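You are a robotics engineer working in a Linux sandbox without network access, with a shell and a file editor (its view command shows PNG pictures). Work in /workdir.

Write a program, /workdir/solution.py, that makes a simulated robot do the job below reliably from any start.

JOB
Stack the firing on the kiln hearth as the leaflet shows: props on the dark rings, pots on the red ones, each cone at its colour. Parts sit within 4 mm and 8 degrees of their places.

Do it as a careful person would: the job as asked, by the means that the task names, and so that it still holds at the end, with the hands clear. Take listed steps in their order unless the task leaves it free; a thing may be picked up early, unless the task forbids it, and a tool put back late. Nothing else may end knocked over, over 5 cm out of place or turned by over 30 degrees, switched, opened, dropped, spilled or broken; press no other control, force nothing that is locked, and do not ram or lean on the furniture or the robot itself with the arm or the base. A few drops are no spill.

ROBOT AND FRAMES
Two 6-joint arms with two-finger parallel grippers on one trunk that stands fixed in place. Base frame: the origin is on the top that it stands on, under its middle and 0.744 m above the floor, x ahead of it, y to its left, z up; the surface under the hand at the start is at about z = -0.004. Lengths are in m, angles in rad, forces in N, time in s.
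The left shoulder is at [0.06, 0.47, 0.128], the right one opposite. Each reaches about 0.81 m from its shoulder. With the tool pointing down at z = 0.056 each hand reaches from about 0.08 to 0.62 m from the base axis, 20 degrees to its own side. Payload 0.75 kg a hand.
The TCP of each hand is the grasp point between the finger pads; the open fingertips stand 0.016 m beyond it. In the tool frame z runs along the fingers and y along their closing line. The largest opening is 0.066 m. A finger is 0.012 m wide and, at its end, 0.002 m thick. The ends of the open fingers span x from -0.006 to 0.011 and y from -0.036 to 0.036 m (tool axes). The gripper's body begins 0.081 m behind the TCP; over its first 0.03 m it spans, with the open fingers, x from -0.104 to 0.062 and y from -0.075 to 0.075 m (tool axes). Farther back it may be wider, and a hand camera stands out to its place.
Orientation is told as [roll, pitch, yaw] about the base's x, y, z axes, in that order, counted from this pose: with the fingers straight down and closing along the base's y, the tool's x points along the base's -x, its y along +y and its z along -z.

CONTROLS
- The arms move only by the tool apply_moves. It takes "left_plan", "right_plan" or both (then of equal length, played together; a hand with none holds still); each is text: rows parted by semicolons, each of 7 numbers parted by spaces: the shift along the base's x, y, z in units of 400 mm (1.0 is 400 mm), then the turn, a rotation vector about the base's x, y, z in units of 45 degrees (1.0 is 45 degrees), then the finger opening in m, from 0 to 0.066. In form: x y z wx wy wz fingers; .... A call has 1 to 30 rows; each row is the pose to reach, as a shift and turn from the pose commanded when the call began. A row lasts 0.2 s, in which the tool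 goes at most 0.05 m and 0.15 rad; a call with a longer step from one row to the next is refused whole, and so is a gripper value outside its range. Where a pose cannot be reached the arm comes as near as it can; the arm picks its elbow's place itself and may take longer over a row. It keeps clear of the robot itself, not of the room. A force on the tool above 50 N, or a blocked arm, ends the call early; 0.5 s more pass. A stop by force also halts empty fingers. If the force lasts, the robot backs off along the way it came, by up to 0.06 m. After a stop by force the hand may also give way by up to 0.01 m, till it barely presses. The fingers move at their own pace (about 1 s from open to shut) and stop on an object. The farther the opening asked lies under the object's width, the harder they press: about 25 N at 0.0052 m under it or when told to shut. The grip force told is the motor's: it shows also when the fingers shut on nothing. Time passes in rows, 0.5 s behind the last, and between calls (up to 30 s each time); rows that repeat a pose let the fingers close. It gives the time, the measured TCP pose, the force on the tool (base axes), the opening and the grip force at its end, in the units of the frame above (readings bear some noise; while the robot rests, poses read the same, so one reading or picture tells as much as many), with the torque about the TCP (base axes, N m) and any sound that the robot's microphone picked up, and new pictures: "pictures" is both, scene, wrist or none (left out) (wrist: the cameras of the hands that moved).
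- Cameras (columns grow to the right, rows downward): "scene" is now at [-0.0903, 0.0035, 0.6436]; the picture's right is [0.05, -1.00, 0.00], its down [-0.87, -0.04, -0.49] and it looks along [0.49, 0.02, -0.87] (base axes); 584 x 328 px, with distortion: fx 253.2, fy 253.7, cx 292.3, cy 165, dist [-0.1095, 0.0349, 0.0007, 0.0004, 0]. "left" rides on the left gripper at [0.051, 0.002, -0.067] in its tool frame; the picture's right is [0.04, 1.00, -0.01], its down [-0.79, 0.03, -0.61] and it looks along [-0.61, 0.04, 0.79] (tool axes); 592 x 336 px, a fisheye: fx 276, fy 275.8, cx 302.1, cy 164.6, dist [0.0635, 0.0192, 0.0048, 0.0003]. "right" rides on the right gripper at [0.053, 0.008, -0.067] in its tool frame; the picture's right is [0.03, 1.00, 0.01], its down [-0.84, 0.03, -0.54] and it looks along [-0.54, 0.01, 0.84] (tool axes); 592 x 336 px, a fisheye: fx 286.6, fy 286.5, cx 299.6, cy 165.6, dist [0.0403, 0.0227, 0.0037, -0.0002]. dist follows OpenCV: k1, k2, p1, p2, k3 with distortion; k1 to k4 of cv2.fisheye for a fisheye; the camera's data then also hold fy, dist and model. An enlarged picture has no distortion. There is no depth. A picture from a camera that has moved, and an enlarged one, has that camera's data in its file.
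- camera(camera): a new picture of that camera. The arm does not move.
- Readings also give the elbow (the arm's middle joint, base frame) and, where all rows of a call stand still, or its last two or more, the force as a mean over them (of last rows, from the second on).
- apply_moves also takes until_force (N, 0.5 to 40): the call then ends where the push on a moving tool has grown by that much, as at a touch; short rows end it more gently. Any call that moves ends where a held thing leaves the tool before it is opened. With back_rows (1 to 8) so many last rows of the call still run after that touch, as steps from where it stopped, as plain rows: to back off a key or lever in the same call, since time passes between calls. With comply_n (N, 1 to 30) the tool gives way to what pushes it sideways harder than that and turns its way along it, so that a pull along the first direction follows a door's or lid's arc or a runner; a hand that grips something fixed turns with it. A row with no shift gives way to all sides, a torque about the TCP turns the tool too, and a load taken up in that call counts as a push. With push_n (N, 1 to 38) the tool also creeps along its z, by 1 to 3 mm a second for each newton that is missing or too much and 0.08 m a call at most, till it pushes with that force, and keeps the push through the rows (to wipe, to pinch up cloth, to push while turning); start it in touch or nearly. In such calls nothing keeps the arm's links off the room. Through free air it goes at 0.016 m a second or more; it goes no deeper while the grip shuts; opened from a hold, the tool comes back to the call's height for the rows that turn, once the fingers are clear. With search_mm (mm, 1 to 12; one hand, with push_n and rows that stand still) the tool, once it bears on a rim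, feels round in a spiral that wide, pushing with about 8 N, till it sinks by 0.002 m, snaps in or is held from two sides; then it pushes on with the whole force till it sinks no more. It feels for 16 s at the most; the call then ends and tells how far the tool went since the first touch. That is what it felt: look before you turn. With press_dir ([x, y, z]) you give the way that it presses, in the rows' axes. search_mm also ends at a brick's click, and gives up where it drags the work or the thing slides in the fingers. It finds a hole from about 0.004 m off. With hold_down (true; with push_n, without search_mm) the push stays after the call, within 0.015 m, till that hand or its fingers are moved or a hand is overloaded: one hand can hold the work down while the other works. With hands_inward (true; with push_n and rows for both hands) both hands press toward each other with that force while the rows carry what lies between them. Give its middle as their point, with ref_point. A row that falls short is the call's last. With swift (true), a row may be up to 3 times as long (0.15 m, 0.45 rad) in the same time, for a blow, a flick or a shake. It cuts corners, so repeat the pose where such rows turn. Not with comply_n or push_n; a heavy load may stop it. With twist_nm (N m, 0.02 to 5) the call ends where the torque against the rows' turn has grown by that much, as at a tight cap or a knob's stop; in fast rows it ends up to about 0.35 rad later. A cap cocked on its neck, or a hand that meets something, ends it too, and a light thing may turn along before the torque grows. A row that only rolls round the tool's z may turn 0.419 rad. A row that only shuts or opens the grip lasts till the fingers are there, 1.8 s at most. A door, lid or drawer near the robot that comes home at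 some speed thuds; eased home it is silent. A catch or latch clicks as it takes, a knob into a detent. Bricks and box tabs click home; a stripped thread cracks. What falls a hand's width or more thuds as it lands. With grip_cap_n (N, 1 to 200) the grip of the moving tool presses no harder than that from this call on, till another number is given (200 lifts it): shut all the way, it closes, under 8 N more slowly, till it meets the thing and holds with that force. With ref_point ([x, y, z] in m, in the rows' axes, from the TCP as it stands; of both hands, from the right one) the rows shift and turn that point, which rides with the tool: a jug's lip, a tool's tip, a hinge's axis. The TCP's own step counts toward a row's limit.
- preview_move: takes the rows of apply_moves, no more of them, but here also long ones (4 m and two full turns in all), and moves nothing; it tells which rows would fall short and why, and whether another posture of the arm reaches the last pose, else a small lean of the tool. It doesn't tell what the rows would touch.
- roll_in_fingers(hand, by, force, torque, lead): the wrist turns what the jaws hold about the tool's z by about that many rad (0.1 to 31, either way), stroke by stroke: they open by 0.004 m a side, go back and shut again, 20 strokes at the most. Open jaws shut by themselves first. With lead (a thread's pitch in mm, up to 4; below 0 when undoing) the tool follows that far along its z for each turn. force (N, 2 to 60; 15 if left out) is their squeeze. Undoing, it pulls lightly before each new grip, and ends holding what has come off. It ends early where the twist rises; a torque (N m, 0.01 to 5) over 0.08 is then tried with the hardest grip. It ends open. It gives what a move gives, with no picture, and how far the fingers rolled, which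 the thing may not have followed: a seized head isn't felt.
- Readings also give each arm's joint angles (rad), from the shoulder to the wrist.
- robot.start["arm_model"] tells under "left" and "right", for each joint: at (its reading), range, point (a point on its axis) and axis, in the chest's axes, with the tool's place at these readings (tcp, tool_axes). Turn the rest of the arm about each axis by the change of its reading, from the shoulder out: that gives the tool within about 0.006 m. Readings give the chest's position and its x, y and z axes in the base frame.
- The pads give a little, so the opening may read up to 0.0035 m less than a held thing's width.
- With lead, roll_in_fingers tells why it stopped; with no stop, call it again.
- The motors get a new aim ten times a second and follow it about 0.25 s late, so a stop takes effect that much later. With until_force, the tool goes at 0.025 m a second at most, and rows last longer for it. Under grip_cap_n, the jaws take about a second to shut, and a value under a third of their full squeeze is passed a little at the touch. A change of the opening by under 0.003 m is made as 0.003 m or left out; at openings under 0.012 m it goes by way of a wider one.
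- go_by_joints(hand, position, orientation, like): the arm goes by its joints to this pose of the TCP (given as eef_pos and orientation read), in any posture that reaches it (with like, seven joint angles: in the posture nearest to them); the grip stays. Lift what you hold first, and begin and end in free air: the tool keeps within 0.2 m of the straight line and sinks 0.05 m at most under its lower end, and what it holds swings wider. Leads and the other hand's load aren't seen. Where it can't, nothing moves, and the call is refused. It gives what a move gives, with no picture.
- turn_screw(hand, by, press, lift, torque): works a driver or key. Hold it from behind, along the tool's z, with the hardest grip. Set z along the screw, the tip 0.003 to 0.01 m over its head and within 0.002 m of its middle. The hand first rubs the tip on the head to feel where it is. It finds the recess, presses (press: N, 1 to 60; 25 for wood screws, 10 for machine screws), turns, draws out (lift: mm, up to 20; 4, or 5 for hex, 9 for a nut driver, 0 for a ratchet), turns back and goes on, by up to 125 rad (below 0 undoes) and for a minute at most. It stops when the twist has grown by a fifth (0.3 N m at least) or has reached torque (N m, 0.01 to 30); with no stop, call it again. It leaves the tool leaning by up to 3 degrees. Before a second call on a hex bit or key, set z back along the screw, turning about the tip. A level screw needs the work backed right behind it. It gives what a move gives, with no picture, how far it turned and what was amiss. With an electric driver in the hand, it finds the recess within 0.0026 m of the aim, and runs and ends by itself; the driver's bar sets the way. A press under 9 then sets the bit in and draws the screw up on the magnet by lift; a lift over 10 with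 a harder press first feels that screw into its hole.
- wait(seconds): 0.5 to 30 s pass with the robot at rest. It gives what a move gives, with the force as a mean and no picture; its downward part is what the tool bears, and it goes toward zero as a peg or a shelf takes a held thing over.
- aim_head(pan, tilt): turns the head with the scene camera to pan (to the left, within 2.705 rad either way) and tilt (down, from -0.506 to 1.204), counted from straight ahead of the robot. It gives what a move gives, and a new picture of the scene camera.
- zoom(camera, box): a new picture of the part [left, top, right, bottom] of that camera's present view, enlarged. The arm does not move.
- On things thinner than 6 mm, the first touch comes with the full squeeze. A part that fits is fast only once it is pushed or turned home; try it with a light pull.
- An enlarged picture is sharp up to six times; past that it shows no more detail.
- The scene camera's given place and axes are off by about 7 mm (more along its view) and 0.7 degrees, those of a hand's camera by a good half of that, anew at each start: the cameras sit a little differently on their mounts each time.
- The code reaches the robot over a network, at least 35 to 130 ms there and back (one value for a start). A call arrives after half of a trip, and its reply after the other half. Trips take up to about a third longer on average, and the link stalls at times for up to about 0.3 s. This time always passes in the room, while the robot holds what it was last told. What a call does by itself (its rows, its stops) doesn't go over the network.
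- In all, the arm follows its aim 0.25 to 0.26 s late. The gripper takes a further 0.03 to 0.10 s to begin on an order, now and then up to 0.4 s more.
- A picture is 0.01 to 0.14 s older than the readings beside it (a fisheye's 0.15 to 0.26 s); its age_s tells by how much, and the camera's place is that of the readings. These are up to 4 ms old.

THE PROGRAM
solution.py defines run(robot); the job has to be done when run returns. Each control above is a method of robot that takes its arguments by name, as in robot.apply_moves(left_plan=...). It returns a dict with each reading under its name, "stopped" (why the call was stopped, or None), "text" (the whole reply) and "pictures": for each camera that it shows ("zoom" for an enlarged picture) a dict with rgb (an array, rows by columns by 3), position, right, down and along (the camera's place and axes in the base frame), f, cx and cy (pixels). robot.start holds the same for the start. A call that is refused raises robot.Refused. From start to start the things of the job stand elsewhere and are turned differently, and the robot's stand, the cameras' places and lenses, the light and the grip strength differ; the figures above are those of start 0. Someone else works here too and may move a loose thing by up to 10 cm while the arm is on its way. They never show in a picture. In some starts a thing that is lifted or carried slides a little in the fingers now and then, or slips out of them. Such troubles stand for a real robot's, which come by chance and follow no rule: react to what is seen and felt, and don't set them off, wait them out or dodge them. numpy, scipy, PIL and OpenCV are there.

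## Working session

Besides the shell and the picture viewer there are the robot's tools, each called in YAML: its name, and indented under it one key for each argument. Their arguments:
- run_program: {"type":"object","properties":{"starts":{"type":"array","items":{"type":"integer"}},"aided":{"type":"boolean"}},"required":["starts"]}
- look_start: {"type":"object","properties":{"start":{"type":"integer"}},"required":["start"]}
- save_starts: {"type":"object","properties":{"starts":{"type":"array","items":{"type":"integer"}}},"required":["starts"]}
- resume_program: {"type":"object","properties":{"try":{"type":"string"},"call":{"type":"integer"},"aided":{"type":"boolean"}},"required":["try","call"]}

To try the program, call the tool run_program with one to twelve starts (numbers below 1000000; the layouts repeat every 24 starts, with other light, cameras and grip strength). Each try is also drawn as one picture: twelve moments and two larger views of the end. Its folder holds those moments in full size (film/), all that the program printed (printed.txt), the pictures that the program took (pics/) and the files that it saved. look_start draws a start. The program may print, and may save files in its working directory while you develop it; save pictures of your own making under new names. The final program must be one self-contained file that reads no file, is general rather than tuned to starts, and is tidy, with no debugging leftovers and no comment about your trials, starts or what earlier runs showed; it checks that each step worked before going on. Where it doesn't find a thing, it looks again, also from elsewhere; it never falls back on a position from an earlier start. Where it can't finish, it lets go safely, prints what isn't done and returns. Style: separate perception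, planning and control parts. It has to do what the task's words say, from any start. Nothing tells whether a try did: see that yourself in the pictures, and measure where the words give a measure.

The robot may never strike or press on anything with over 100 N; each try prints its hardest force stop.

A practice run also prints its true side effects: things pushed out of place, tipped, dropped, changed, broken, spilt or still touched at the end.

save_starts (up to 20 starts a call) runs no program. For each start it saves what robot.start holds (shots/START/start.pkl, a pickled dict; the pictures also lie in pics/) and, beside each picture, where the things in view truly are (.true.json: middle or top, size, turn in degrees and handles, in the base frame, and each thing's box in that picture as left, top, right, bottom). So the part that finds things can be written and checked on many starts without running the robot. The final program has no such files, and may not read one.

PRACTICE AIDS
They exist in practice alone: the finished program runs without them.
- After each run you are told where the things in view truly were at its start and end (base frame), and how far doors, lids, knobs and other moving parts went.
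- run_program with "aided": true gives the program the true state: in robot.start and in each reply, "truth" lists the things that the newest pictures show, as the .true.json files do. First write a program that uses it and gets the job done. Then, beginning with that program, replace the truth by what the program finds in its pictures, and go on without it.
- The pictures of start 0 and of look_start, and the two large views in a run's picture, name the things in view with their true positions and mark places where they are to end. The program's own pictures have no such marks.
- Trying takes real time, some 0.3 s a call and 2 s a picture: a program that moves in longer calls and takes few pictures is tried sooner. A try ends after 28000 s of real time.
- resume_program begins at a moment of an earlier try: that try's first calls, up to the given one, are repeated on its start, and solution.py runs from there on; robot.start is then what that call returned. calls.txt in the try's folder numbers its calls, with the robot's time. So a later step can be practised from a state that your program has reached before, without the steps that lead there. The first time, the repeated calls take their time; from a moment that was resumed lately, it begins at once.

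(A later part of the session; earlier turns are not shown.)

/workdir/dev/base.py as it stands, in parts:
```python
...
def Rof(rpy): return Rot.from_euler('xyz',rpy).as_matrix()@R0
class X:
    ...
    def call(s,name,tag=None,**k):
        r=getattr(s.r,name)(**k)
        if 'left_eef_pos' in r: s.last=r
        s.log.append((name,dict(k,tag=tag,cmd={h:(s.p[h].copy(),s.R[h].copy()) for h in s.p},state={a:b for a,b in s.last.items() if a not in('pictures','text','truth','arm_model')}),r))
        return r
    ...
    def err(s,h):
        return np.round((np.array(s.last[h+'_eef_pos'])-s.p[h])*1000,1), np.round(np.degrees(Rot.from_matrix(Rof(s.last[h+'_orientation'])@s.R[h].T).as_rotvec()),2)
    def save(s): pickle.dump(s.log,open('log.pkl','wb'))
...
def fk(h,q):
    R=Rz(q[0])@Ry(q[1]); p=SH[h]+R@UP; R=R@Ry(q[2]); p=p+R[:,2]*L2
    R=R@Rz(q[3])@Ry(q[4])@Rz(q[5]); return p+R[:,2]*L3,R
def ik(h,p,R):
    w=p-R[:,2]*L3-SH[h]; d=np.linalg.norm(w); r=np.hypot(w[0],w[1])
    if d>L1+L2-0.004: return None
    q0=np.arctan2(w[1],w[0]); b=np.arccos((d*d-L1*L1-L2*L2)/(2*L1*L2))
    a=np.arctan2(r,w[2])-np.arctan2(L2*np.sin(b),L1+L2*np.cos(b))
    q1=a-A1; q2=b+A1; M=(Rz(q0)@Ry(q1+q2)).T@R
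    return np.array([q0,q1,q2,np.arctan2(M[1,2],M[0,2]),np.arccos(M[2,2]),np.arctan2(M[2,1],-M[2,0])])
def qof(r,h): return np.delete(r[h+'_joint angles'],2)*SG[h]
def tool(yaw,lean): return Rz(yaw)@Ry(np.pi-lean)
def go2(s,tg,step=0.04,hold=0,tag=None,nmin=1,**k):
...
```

```bash
cd /workdir; python3 -c "import matplotlib; print(matplotlib.__version__)"; cat > dev/plot.py <<'EOF'
import numpy as np, cv2
COL=[(0,0,220),(220,100,0),(0,160,0),(200,0,200),(0,160,200),(0,0,0),(120,120,120),(200,200,0)]
def panel(series,title='',w=420,h=260,line=False):
    im=np.full((h,w,3),255,np.uint8)
    xs=np.concatenate([np.ravel(s[0]) for s in series]); ys=np.concatenate([np.ravel(s[1]) for s in series])
    x0,x1,y0,y1=xs.min(),xs.max(),ys.min(),ys.max(); x1+=1e-9;y1+=1e-9
    f=lambda x,y:(int(50+(x-x0)/(x1-x0)*(w-65)),int(h-22-(y-y0)/(y1-y0)*(h-42)))
    for t in np.linspace(0,1,5):
        y=y0+t*(y1-y0); cv2.line(im,f(x0,y),f(x1,y),(225,225,225)); cv2.putText(im,'%.3g'%y,(2,f(x0,y)[1]+4),0,0.38,(0,0,0))
        x=x0+t*(x1-x0); cv2.putText(im,'%.3g'%x,(f(x,y0)[0]-14,h-5),0,0.38,(0,0,0))
    for k,(X,Y) in enumerate(series):
        P=[f(x,y) for x,y in zip(X,Y)]
        for p in P: cv2.circle(im,p,2,COL[k%8],-1)
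        if line and len(P)>1: cv2.polylines(im,[np.array(P)],False,COL[k%8])
    cv2.putText(im,title,(55,13),0,0.45,(0,0,0)); return im
def grid(ims,cols,out):
    ims=list(ims)
    while len(ims)%cols: ims.append(np.full_like(ims[0],255))
    cv2.imwrite(out,np.vstack([np.hstack(ims[i:i+cols]) for i in range(0,len(ims),cols)]))
EOF
cat > dev/an1.py <<'EOF'
from base import *; from plot import *
ims=[]
for st in (0,1,3):
  log=pickle.load(open(f'/workdir/runs/005_start{st}/log.pkl','rb'))
  for h in ('left','right'):
    Q=[];C=[];D=[];prev=qof(log[0][2],h)
    for i,(n,k,r) in enumerate(log):
        if i==0 or (i+1<len(log) and log[i+1][0]=='wait'): continue
        q=qof(r,h); Q.append(q); C.append(ik(h,*k['cmd'][h])); D.append(q-prev); prev=q
    Q,C,D=map(np.array,(Q,C,D)); E=(Q-C)*1000
    rr=L1*np.sin(Q[:,1]+A1)+L2*np.sin(Q[:,1]+Q[:,2])
    for j in range(6):
        up=D[:,j]>0.004; dn=D[:,j]<-0.004
        X_=rr if j in(1,2) else abs(D[:,j])
        ims.append(panel([(X_[m],E[m,j]) for m in (up&(abs(D[:,j])<0.1),dn&(abs(D[:,j])<0.1))],f'{st} {h} j{j}',w=320,h=220))
grid(ims,6,'/workdir/pics/m.png')
EOF
cd dev; python3 an1.py
```

```text
Traceback (most recent call last):
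  File "<string>", line 1, in <module>
    import matplotlib; print(matplotlib.__version__)
    ^^^^^^^^^^^^^^^^^
ModuleNotFoundError: No module named 'matplotlib'
```

View /workdir/pics/m.png

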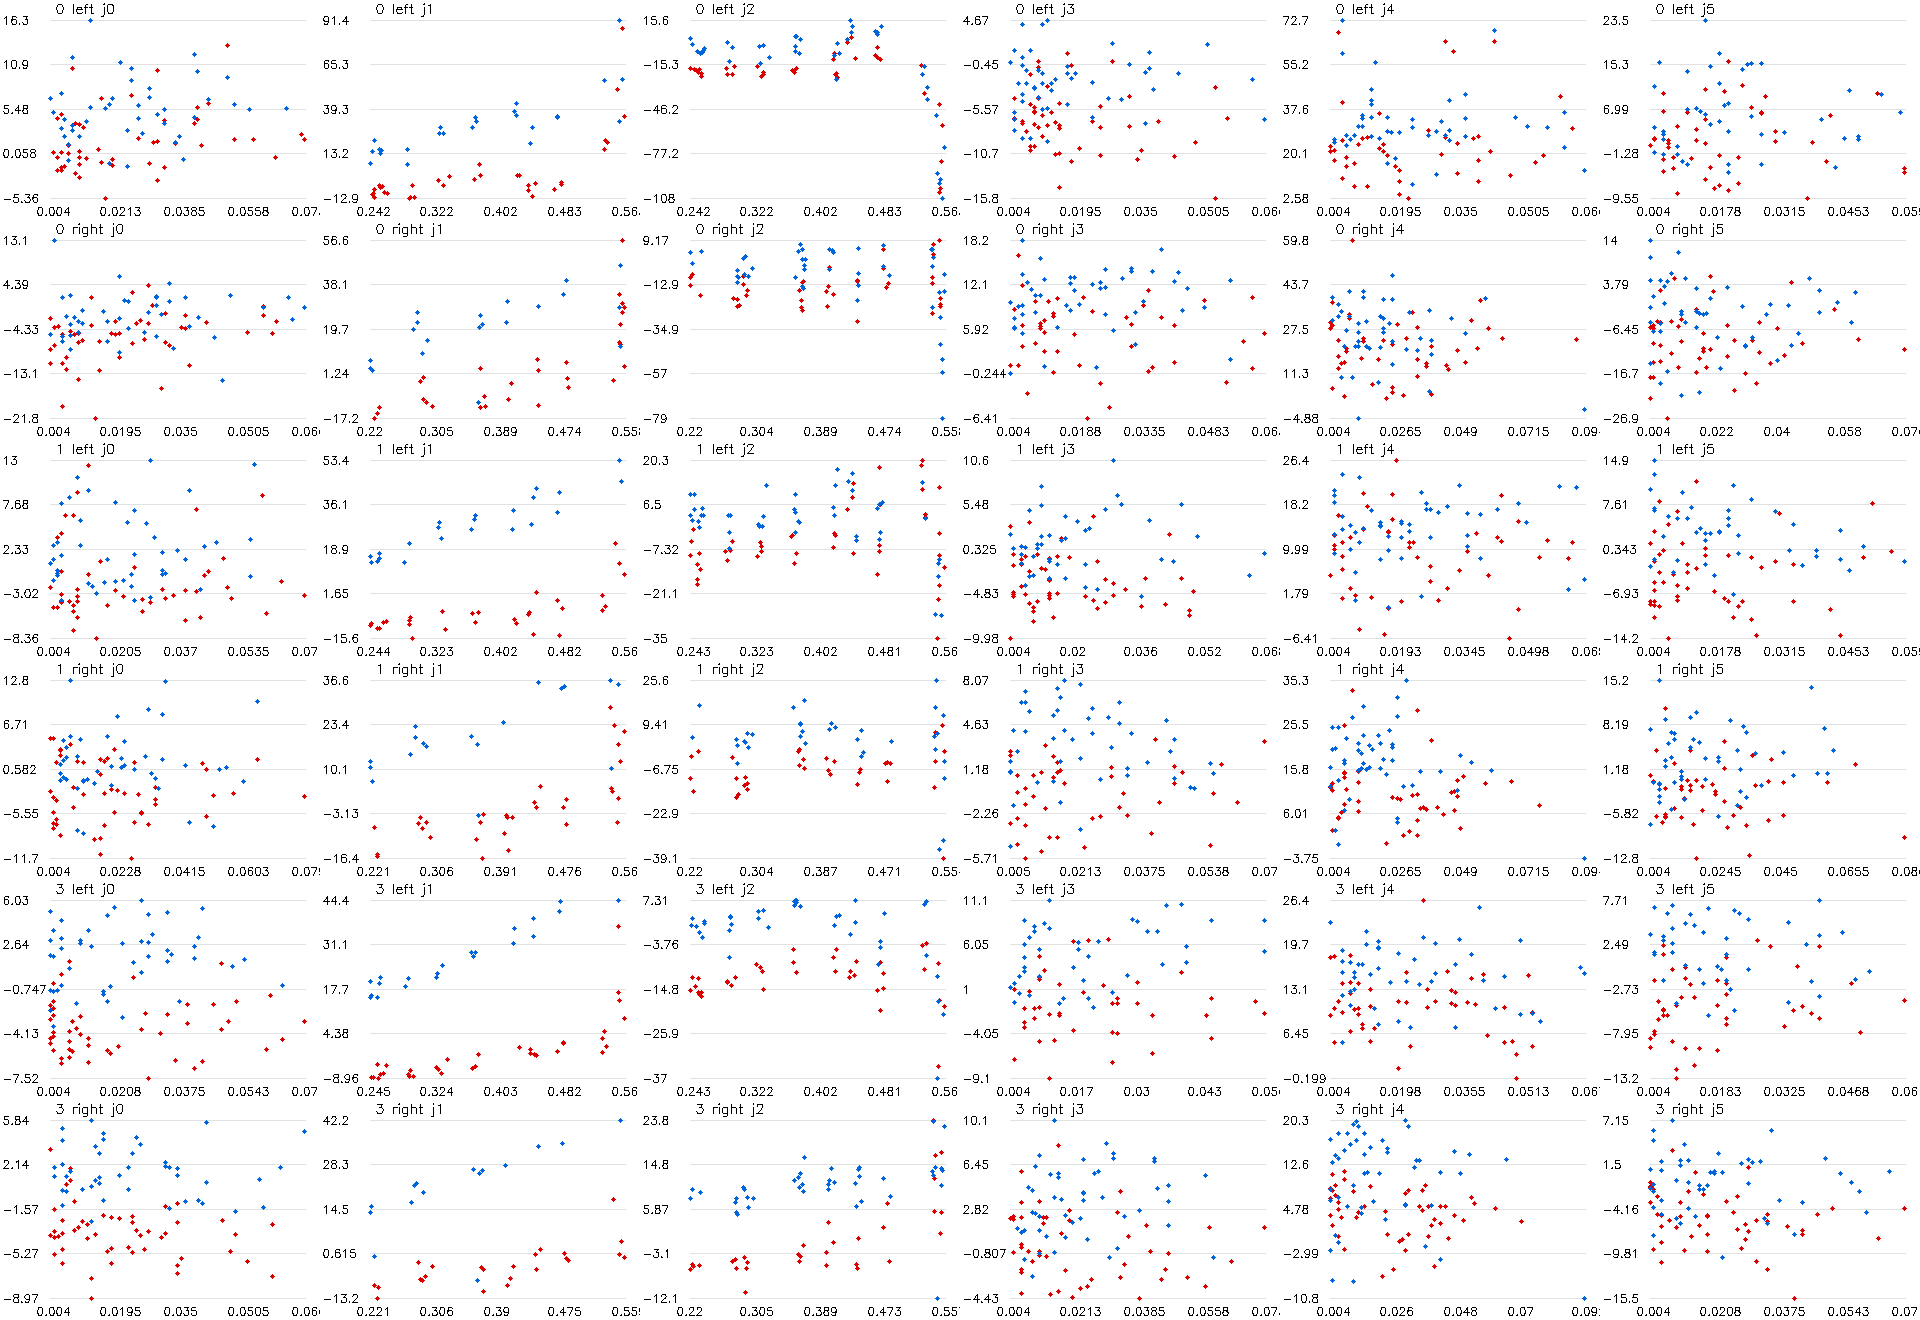

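```bash
cd /workdir/dev; cat > an2.py <<'EOF'
from base import *
np.set_printoptions(precision=0,suppress=True,linewidth=170,formatter={'float':lambda v:'%4.0f'%v})
for st,h in ((3,'left'),(0,'right')):
    log=pickle.load(open(f'/workdir/runs/005_start{st}/log.pkl','rb'))
    prev=None
    for i,(n,k,r) in enumerate(log):
        if i==0: continue
        q=qof(r,h); c=ik(h,*k['cmd'][h])
        if 48<=i<81: print(n[:4],'%.1f'%(r['t']-pt),'dc',(c-pc)*1000,'dq',(q-prev)*1000,'e',(q-c)*1000)
        prev=q;pc=c;pt=r['t']
    print()
EOF
python3 an2.py
```

```text
wait 1.6 dc [   0    0    0    0    0    0] dq [   0    0    0    0    0   -3] e [  -1   -5   -3    1   13    3]
appl 2.0 dc [-513  109 -119   10   11  121] dq [-504  104 -110    4    7  115] e [   7  -10    7   -5   10   -3]
appl 1.1 dc [ -27   21  -15  -11    4   34] dq [ -30   23  -17   -4    5   37] e [   5   -7    5    2   10   -0]
appl 1.2 dc [   9   -3   52   32   12  -16] dq [   2    0   38   26    9   -9] e [  -2   -4   -9   -4    7    7]
appl 1.2 dc [  51  -49  -47  -25   15  -24] dq [  49  -23  -35  -17   15  -26] e [  -4   22    3    3    7    5]
appl 0.9 dc [ -47   35   -1   34  -55   11] dq [ -39    6   -1   26  -43    2] e [   5   -6    3   -5   19   -4]
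wait 1.6 dc [   0    0    0    0    0    0] dq [  -3    0    0    4   -4    1] e [   2   -6    3   -1   15   -3]
appl 1.2 dc [   9  -41  -16  -11  -10  -20] dq [   5  -13  -14   -7  -10  -12] e [  -2   21    4    3   15    5]
appl 1.1 dc [  24   24   42  -17   64   34] dq [  26    0   29  -20   54   31] e [   0   -3   -9   -0    5    2]
appl 1.2 dc [ -15    9   -8   -3  -38   -4] dq [ -12    6    0   -3  -25   -1] e [   3   -6   -1    0   17    5]
appl 0.8 dc [  34   44  -44   26   42   17] dq [  28   42  -38   23   32   12] e [  -4   -8    5   -3    8   -0]
wait 1.5 dc [   0    0    0    0    0    0] dq [   0    5   -5    3    7    0] e [  -4   -3    0   -0   15   -0]
appl 1.2 dc [ -44  -49   46  -20  -43  -24] dq [ -35  -21   31  -21  -39  -21] e [   5   25  -15   -1   18    3]
appl 1.2 dc [  -4   -1  -20    2    8  -17] dq [  -5    0   -3    2    0  -16] e [   4   25    2   -1   10    4]
appl 1.2 dc [   7   10   20  -14    5    9] dq [   3   -2    8  -14    4    7] e [  -1   13  -11   -1    9    2]
appl 0.7 dc [   6   11   -5   14    4   -5] dq [   5    0    0   10    9   -1] e [  -2    2   -6   -5   14    6]
wait 1.6 dc [   0    0    0    0    0    0] dq [   0    0    0    0    0    0] e [  -2    2   -6   -5   14    6]
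appl 2.9 dc [ 195  131 -124 -179 -404 -118] dq [ 196  128 -113 -171 -402 -117] e [  -1   -2    5    3   16    7]
appl 1.2 dc [ -37   22   36  -22  -27  -12] dq [ -35   17   23  -20  -29  -20] e [   1   -6   -8    5   14   -0]
appl 1.2 dc [  71   13  -29   22  -10  -20] dq [  65   14  -14   24   -7  -22] e [  -5   -5    7    7   17   -3]
appl 1.3 dc [ -61  -59  -24    9   64    9] dq [ -55  -26  -25    3   50    7] e [   1   27    6    1    3   -5]
appl 0.8 dc [  27   -8   18   15   13   21] dq [  18   -5    0   18   19   10] e [  -8   31  -12    4    9  -16]
wait 1.6 dc [   0    0    0    0    0    0] dq [   2   -2    2    2    2    4] e [  -6   29  -10    6   11  -12]
appl 1.1 dc [  32   70  -12  -43  -71   -3] dq [  33   40   -2  -39  -66    3] e [  -4   -2   -1   11   16   -6]
appl 1.2 dc [  -6   -4  -16   46   53  -15] dq [   0    0  -10   33   43   -7] e [   2    2    6   -2    6    3]
appl 1.2 dc [ -27  -46   31  -18  -11   15] dq [ -28  -19   14  -10   -3    7] e [   0   29  -11    6   14   -5]
appl 0.7 dc [ -16   24   32   16  -28  -16] dq [ -14    0   36   14  -33  -14] e [   3    5   -7    3    9   -3]
wait 1.6 dc [   0    0    0    0    0    0] dq [  -4    0    2    3   -2   -3] e [  -1    5   -5    6    7   -6]
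appl 1.1 dc [  12  -16  -24  -13    7   17] dq [   7    0  -12  -12    5   10] e [  -6   21    7    8    5  -13]
appl 1.2 dc [   1   11  -16   -5    7   -0] dq [   2    0  -16   -7   11    5] e [  -5   10    7    6    9   -8]
appl 1.2 dc [   9    2    2   -1    9   -5] dq [   9    0   -1    0   10    0] e [  -5    9    4    7   10   -2]
appl 0.7 dc [  -9  -13   -7   -6  -15   11] dq [  -4    0   -4   -2  -10    4] e [  -1   21    7   11   16  -10]
wait 1.6 dc [   0    0    0    0    0    0] dq [   0    0    0    0    0    0] e [  -1   21    7   11   16  -10]

wait 1.6 dc [   0    0    0    0    0    0] dq [   0    0    0    2    0    0] e [ -14    4   -8   11   25  -12]
appl 2.0 dc [-392  225 -193  370 -224 -1014] dq [-384  215 -188  363 -214 -1004] e [  -6   -6   -3    4   35   -3]
appl 1.1 dc [ -40  -27   18   -8  -17   37] dq [ -33    0    0  -12  -11   44] e [   1   21  -21    1   41    4]
appl 1.2 dc [  64    9   -7   33   48   -5] dq [  58    0    0   27   35   -4] e [  -5   12  -13   -5   28    5]
appl 1.2 dc [ -43  -20  -27   -2  -69  -59] dq [ -44   -3  -23    4  -59  -62] e [  -6   29   -9    1   38    2]
appl 0.9 dc [  41   73   47  -52   62   41] dq [  31   43   32  -42   54   26] e [ -16   -1  -24   10   31  -13]
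wait 1.6 dc [   0    0    0    0    0    0] dq [   0    4    0   -2    0    0] e [ -16    3  -24    8   31  -13]
appl 1.2 dc [ -42  -15  -41   -4  -34  -28] dq [ -34    0  -32   -5  -26  -18] e [  -8   18  -15    7   38   -3]
appl 1.1 dc [  12  -21    9   63  -19    8] dq [   8    0    0   54  -16    6] e [ -12   39  -24   -1   41   -5]
appl 1.2 dc [  -6   10   21  -59   15   42] dq [  -2    0   19  -49    4   40] e [  -8   29  -26    9   30   -6]
appl 0.8 dc [  31    5   -1   36   37  -35] dq [  28    0    2   25   31  -26] e [ -11   23  -23   -2   24    3]
wait 1.5 dc [   0    0    0    0    0    0] dq [   4    0    2    0    0    0] e [  -7   23  -21   -2   24    3]
appl 1.2 dc [ -22  -11  -21  -13  -31  -10] dq [ -18   -2  -14   -5  -16   -9] e [  -3   32  -14    6   39    5]
appl 1.2 dc [   5   -2    3   -0    6   19] dq [   2   -9    0   -2   -2   10] e [  -6   25  -17    4   31   -5]
appl 1.1 dc [   6   -4    1    4   10    1] dq [   5   -1    0    0   11   11] e [  -8   29  -18    0   31    5]
appl 0.9 dc [   5    1   -1   -5   -1  -14] dq [   4   -2    0    0    2  -14] e [  -8   26  -17    5   34    5]
wait 1.5 dc [   0    0    0    0    0    0] dq [   0    0    0    0    3    0] e [  -8   26  -17    5   37    5]
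appl 3.0 dc [ 279   11  -65 -367  246 1661] dq [ 286  -26  -44 -367  220 1653] e [  -2  -11    3    5   11   -3]
appl 1.1 dc [ -33   12  -11    5   32   29] dq [ -30   10   -7    0   26   26] e [   2  -13    7    0    5   -6]
appl 1.2 dc [  35   17    5  -45  -55   -8] dq [  27   21   -5  -35  -36   -4] e [  -6   -8   -3   10   24   -2]
appl 1.4 dc [   6  -26    1   46   48  -43] dq [   7    0    2   37   38  -43] e [  -6   18   -2    1   14   -1]
appl 0.7 dc [ -24    4   -6  -37  -23   47] dq [ -23    0   -7  -26  -14   31] e [  -4   14   -4   12   23  -17]
wait 1.6 dc [   0    0    0    0    0    0] dq [   0    0   -2    0    0    0] e [  -4   14   -6   12   23  -17]
appl 1.2 dc [  41  -28   38   48  -26  -13] dq [  42  -21   28   36  -26    2] e [  -3   20  -16    0   23   -1]
appl 1.1 dc [ -41   58  -39  -34   42  -40] dq [ -40   25  -24  -26   35  -46] e [  -2  -12   -1    8   16   -7]
appl 1.2 dc [  47  -10   46   13    1   24] dq [  38    0   35   11    2   18] e [ -12   -3  -11    6   18  -13]
appl 0.8 dc [  -9  -10   -6  -24   11    0] dq [  -3    0    0  -18    8    0] e [  -5    8   -6   12   15  -13]
wait 1.5 dc [   0    0    0    0    0    0] dq [   0    0    0    0    0    0] e [  -5    8   -6   12   15  -13]
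appl 1.3 dc [ -16  -28  -40   17  -20    1] dq [ -18  -14  -30   11  -14    5] e [  -7   21    4    6   21  -10]
appl 1.2 dc [  -8    3    1   20   -0    3] dq [  -7    0   -4   19   -3    0] e [  -6   18   -1    5   18  -13]
appl 1.2 dc [  -6   14   15  -16   -1    8] dq [  -7    0    4  -11   -2    7] e [  -7    4  -12   11   17  -14]
appl 0.8 dc [  12   -4  -15   10   -2  -16] dq [  11    0   -2    4    0   -5] e [  -8    8    2    4   19   -3]
wait 1.5 dc [   0    0    0    0    0    0] dq [   1    0    0    0    0   -2] e [  -7    8    2    4   19   -5]
```

```bash
cd /workdir; cat dev/base.py > solution.py; cat >> solution.py <<'EOF'
def run(robot):
    np.set_printoptions(precision=0,suppress=True,linewidth=170,formatter={'float':lambda v:'%5.1f'%v})
    x=X(robot); h='right'
    x.R[h]=Rof(robot.start[h+'_orientation'])
    q0=ik(h,np.array([0.48,-0.3,0.14]),tool(0.4,0))
    out=open('out.txt','w')
    def mv(q,name,**k):
        r=go2(x,{h:fk(h,q)},**k); qq=ik(h,np.array(r[h+'_eef_pos']),Rof(r[h+'_orientation']))
        print(name,r['t'],'c',(q-q0)*1000,'e',(qq-q)*1000,x.err(h)[0],file=out)
    mv(q0,'base',hold=2)
    for i in range(4): mv(q0,'same',hold=2)
    d=np.ones(6)*0.06
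    for i in range(6):
        mv(q0-d,'A',hold=2); mv(q0,'B',hold=2)
    for i in range(14): mv(q0+0.003*(i+1),'step',hold=2)
    for i in range(4):
        mv(q0-d,'A',hold=2); mv(q0,'Bslow',nmin=10,hold=2)
    out.close()
EOF
```

```text
(no output)
```

run_program:
  starts: [0]

```text
start 0: the program ran to its end; ended at 57 s after 39 calls; force stops 0; side effects: none; picture: runs/006_start0/film.png
truly, at the start (base frame, m): short prop middle [0.198, 0.061, 0.02], turned 98.0 degrees; short prop middle [0.236, 0.036, 0.02], turned -59.0 degrees; short prop middle [0.118, 0.022, 0.02], turned -133.0 degrees; tall prop middle [0.442, -0.166, 0.028], turned -154.0 degrees; tall prop middle [0.474, -0.128, 0.028], turned -32.0 degrees; tall prop middle [0.099, -0.026, 0.028], turned -21.0 degrees; beige kiln shelf middle [0.278, 0.381, 0.014], turned -83.0 degrees; grey kiln shelf middle [0.434, 0.373, 0.014], turned -83.0 degrees; tasting cup middle [0.503, -0.066, 0.015], turned 156.0 degrees; tasting cup middle [0.534, -0.202, 0.015], turned 167.0 degrees; tasting cup middle [0.068, -0.137, 0.015], turned 74.0 degrees; tasting cup middle [0.25, -0.086, 0.015], turned 20.0 degrees; bud vase middle [0.157, 0.332, 0.023], turned -69.0 degrees; bud vase middle [0.503, -0.336, 0.023], turned -155.0 degrees; salt jar middle [0.355, -0.283, 0.014], turned 102.0 degrees; salt jar lid middle [0.294, -0.169, 0.009], turned 72.0 degrees
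truly, at the end (base frame, m): short prop middle [0.198, 0.061, 0.02], turned 98.0 degrees; short prop middle [0.236, 0.036, 0.02], turned -59.0 degrees; short prop middle [0.118, 0.022, 0.02], turned -133.0 degrees; tall prop middle [0.442, -0.166, 0.028], turned -154.0 degrees; tall prop middle [0.474, -0.128, 0.028], turned -32.0 degrees; tall prop middle [0.099, -0.026, 0.028], turned -21.0 degrees; beige kiln shelf middle [0.278, 0.381, 0.014], turned -83.0 degrees; grey kiln shelf middle [0.434, 0.373, 0.014], turned -83.0 degrees; tasting cup middle [0.503, -0.066, 0.015], turned 156.0 degrees; tasting cup middle [0.534, -0.202, 0.015], turned 167.0 degrees; tasting cup middle [0.068, -0.137, 0.015], turned 74.0 degrees; tasting cup middle [0.25, -0.086, 0.015], turned 20.0 degrees; bud vase middle [0.157, 0.332, 0.023], turned -69.0 degrees; bud vase middle [0.503, -0.336, 0.023], turned -155.0 degrees; salt jar middle [0.355, -0.283, 0.014], turned 102.0 degrees; salt jar lid middle [0.294, -0.169, 0.009], turned 72.0 degrees
```

```bash
cd /workdir; cat runs/006*/out.txt
```

```text
base 2.0 c [  0.0   0.0   0.0   0.0   0.0   0.0] e [  1.6 -13.3  15.2  14.1   3.2   1.2] [ -5.6   1.5   1.5]
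same 3.1 c [  0.0   0.0   0.0   0.0   0.0   0.0] e [  1.6 -13.3  15.2  14.1   3.2   1.2] [ -5.6   1.5   1.5]
same 4.3 c [  0.0   0.0   0.0   0.0   0.0   0.0] e [  1.6 -13.3  15.2  14.1   3.2   1.2] [ -5.6   1.5   1.5]
same 5.5 c [  0.0   0.0   0.0   0.0   0.0   0.0] e [  1.6 -13.3  15.2  14.1   3.2   1.2] [ -5.6   1.5   1.5]
same 6.6 c [  0.0   0.0   0.0   0.0   0.0   0.0] e [  1.6 -13.3  15.2  14.1   3.2   1.2] [ -5.6   1.5   1.5]
A 8.0 c [-60.0 -60.0 -60.0 -60.0 -60.0 -60.0] e [  1.6  29.9   5.4  14.9   6.5  -2.7] [ -2.0   3.2 -16.4]
B 9.4 c [  0.0   0.0   0.0   0.0   0.0   0.0] e [ -7.5 -10.1  -4.7  11.5   3.1 -11.4] [  0.8  -0.9   6.0]
A 10.7 c [-60.0 -60.0 -60.0 -60.0 -60.0 -60.0] e [ -5.1  24.0   3.7  17.7  16.0  -9.3] [ -2.9   0.1 -13.3]
B 12.1 c [  0.0   0.0   0.0   0.0   0.0   0.0] e [ -0.1 -12.3  -2.1   7.3   0.5   0.7] [ -0.3   1.4   6.2]
A 13.5 c [-60.0 -60.0 -60.0 -60.0 -60.0 -60.0] e [ -1.3  30.2  -0.2  19.0  13.2  -3.8] [ -1.9   2.6 -14.9]
B 14.8 c [  0.0   0.0   0.0   0.0   0.0   0.0] e [ -5.5  -5.7  -7.1  10.5  -1.0 -12.3] [  1.9   0.3   4.7]
A 16.2 c [-60.0 -60.0 -60.0 -60.0 -60.0 -60.0] e [ -4.8  31.3   2.4  19.6   9.2  -8.2] [ -1.2   1.2 -16.2]
B 17.6 c [  0.0   0.0   0.0   0.0   0.0   0.0] e [-11.9  -7.9 -10.8  11.6   5.1 -18.8] [  2.6  -2.3   6.8]
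A 19.0 c [-60.0 -60.0 -60.0 -60.0 -60.0 -60.0] e [-10.7  29.9  -0.9  20.2  14.7 -13.4] [ -0.8  -1.5 -14.6]
B 20.3 c [  0.0   0.0   0.0   0.0   0.0   0.0] e [ -8.2  -7.5  -5.3  12.7  -3.9 -15.4] [  2.3  -0.4   5.0]
A 21.7 c [-60.0 -60.0 -60.0 -60.0 -60.0 -60.0] e [ -7.6  20.9  17.6  22.9   4.6 -10.6] [ -3.8  -0.4 -16.1]
B 23.1 c [  0.0   0.0   0.0   0.0   0.0   0.0] e [ -7.2 -16.3  13.7  11.4  -9.2  -7.2] [ -1.3  -1.6   3.3]
step 24.2 c [  3.0   3.0   3.0   3.0   3.0   3.0] e [ -8.3 -11.5  12.1  11.1  -4.4  -6.7] [ -1.5  -2.3   1.6]
step 25.4 c [  6.0   6.0   6.0   6.0   6.0   6.0] e [-11.2 -10.5   7.6  15.1  -3.6 -10.8] [ -0.4  -2.4   2.6]
step 26.6 c [  9.0   9.0   9.0   9.0   9.0   9.0] e [ -7.3 -14.6   5.8  10.2  -8.0  -8.5] [  0.5  -1.2   4.9]
step 27.7 c [ 12.0  12.0  12.0  12.0  12.0  12.0] e [ -8.4 -12.0   4.2   9.0  -6.9 -11.9] [  1.0  -1.7   4.1]
step 28.9 c [ 15.0  15.0  15.0  15.0  15.0  15.0] e [ -8.0 -13.2   5.0   6.0  -6.6 -12.3] [  0.9  -2.2   4.4]
step 30.1 c [ 18.0  18.0  18.0  18.0  18.0  18.0] e [-10.7 -14.1   7.0  12.0  -8.6 -16.5] [  0.9  -2.2   4.3]
step 31.2 c [ 21.0  21.0  21.0  21.0  21.0  21.0] e [ -9.5 -10.9   3.8  11.0  -3.6 -17.3] [  0.6  -2.0   3.8]
step 32.4 c [ 24.0  24.0  24.0  24.0  24.0  24.0] e [ -8.8 -14.2   7.0  13.8  -6.0  -7.5] [ -0.0  -1.3   4.3]
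step 33.6 c [ 27.0  27.0  27.0  27.0  27.0  27.0] e [ -9.6 -12.0   5.4  11.0  -1.7  -8.1] [ -0.1  -2.3   3.8]
step 34.7 c [ 30.0  30.0  30.0  30.0  30.0  30.0] e [ -6.6 -13.4   3.6   8.5  -3.7  -5.1] [  0.4  -1.1   4.9]
step 35.9 c [ 33.0  33.0  33.0  33.0  33.0  33.0] e [ -9.5 -14.3   2.1  14.7  -3.3  -9.1] [  0.8  -1.0   5.7]
step 37.1 c [ 36.0  36.0  36.0  36.0  36.0  36.0] e [ -8.5 -16.6   5.2  11.0  -6.3 -10.1] [  0.7  -1.3   5.8]
step 38.2 c [ 39.0  39.0  39.0  39.0  39.0  39.0] e [ -8.3 -17.1   5.0   8.5  -7.7  -8.9] [  1.2  -1.6   6.0]
step 39.4 c [ 42.0  42.0  42.0  42.0  42.0  42.0] e [ -6.3 -13.0   4.3   8.0  -1.2 -10.8] [ -0.1  -1.3   4.5]
A 41.0 c [-60.0 -60.0 -60.0 -60.0 -60.0 -60.0] e [ -7.0  25.8   1.4  22.7  15.1  -8.3] [ -2.2   0.4 -13.4]
Bslow 43.9 c [  0.0   0.0   0.0   0.0   0.0   0.0] e [ -5.7 -12.6  -2.0   9.4   0.8  -8.2] [  0.4  -0.6   6.3]
A 45.3 c [-60.0 -60.0 -60.0 -60.0 -60.0 -60.0] e [ -0.4  30.8  -5.8  17.3  17.8  -5.7] [ -1.6   2.8 -13.5]
Bslow 48.3 c [  0.0   0.0   0.0   0.0   0.0   0.0] e [ -7.5 -10.3  -2.4  10.3   4.0  -7.2] [  0.2  -1.4   5.4]
A 49.6 c [-60.0 -60.0 -60.0 -60.0 -60.0 -60.0] e [ -4.8  34.9  -0.7  17.7  10.5  -9.9] [ -0.5   1.0 -16.9]
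Bslow 52.6 c [  0.0   0.0   0.0   0.0   0.0   0.0] e [ -8.8 -11.3   0.5   9.4  -0.9 -10.4] [  0.7  -2.0   5.0]
A 54.0 c [-60.0 -60.0 -60.0 -60.0 -60.0 -60.0] e [ -6.4  20.9  17.7  21.9   4.5 -11.1] [ -3.9  -0.0 -16.1]
Bslow 57.0 c [  0.0   0.0   0.0   0.0   0.0   0.0] e [-10.5 -14.5   5.3  12.5  -2.5 -10.6] [ -0.1  -2.5   5.0]
```

```bash
cd /workdir; cat >> dev/base.py <<'EOF'
import cv2
def distort(c,xy):
    xy=np.asarray(xy,float); k=c['dist']; r2=(xy**2).sum(-1,keepdims=True)
    if c['model']=='fisheye':
        r=np.sqrt(r2)+1e-9; t=np.arctan(r); d=xy*t*(1+k[0]*t**2+k[1]*t**4+k[2]*t**6+k[3]*t**8)/r
    else: d=xy*(1+k[0]*r2+k[1]*r2**2)
    return d*[c['f'],c['fy']]+[c['cx'],c['cy']]
def zbox(c,cx,cy,half):
    (l,a),(r,b),(_,m)=distort(c,[[cx-half,cy],[cx+half,cy],[np.clip(0,cx-half,cx+half),cy]])
    H,W=c['rgb'].shape[:2]; v=np.clip((m+(a if cx<0 else b))/2,6,H-6)
    return [int(max(0,l)),int(v-6),int(min(W,r+1)),int(v+6)]
def zoom_at(x,cam,pts,margin=1.15,tag=None):
    c0=x.r.start['pictures'][cam]
    if cam=='scene': c=x.scene; P=c['position']; R=np.array([c['right'],c['down'],c['along']]).T
    else:
        st=x.r.start; T=Rof(x.last[cam+'_orientation'])@Rof(st[cam+'_orientation']).T
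        P=x.last[cam+'_eef_pos']+T@(c0['position']-st[cam+'_eef_pos']); R=T@np.array([c0['right'],c0['down'],c0['along']]).T
    v=(np.array(pts)-P)@R; n=v[:,:2]/v[:,2:]; lo,hi=n.min(0),n.max(0); m=(lo+hi)/2
    half=max(hi[0]-lo[0],(hi[1]-lo[1])*(584/327 if cam=='scene' else 1))/2*margin
    return x.call('zoom',tag=tag,camera=cam,box=zbox(c0,m[0],m[1],half))
def park(x):
    go2(x,{h:(np.array([x.p[h][0],x.p[h][1],0.28]),tool(0,0.2)) for h in x.p})
    go2(x,{'left':(np.array([0.33,0.5,0.28]),tool(0,0)),'right':(np.array([0.33,-0.5,0.28]),tool(0,0))})
    x.call('aim_head',pan=0.0,tilt=1.08); x.scene=x.call('camera',camera='scene')['pictures']['scene']
def survey(x):
    for cy in(-0.36,0.0,0.34):
        for cx in (-0.55,0,0.55):
            x.call('zoom',tag='tile',camera='scene',box=zbox(x.scene,cx,cy,0.34))
EOF
cat dev/base.py > solution.py; cat >> solution.py <<'EOF'
def run(robot):
    x=X(robot); park(x); survey(x)
    zoom_at(x,'scene',[[0.28,-0.13,0],[0.47,0.22,0.03],[0.28,0.22,0]],1.0,tag='hearth')
    zoom_at(x,'scene',[[0.54,-0.18,0],[0.60,0.08,0.08]],1.0,tag='leaflet')
    x.save()
EOF
```

```text
(no output)
```

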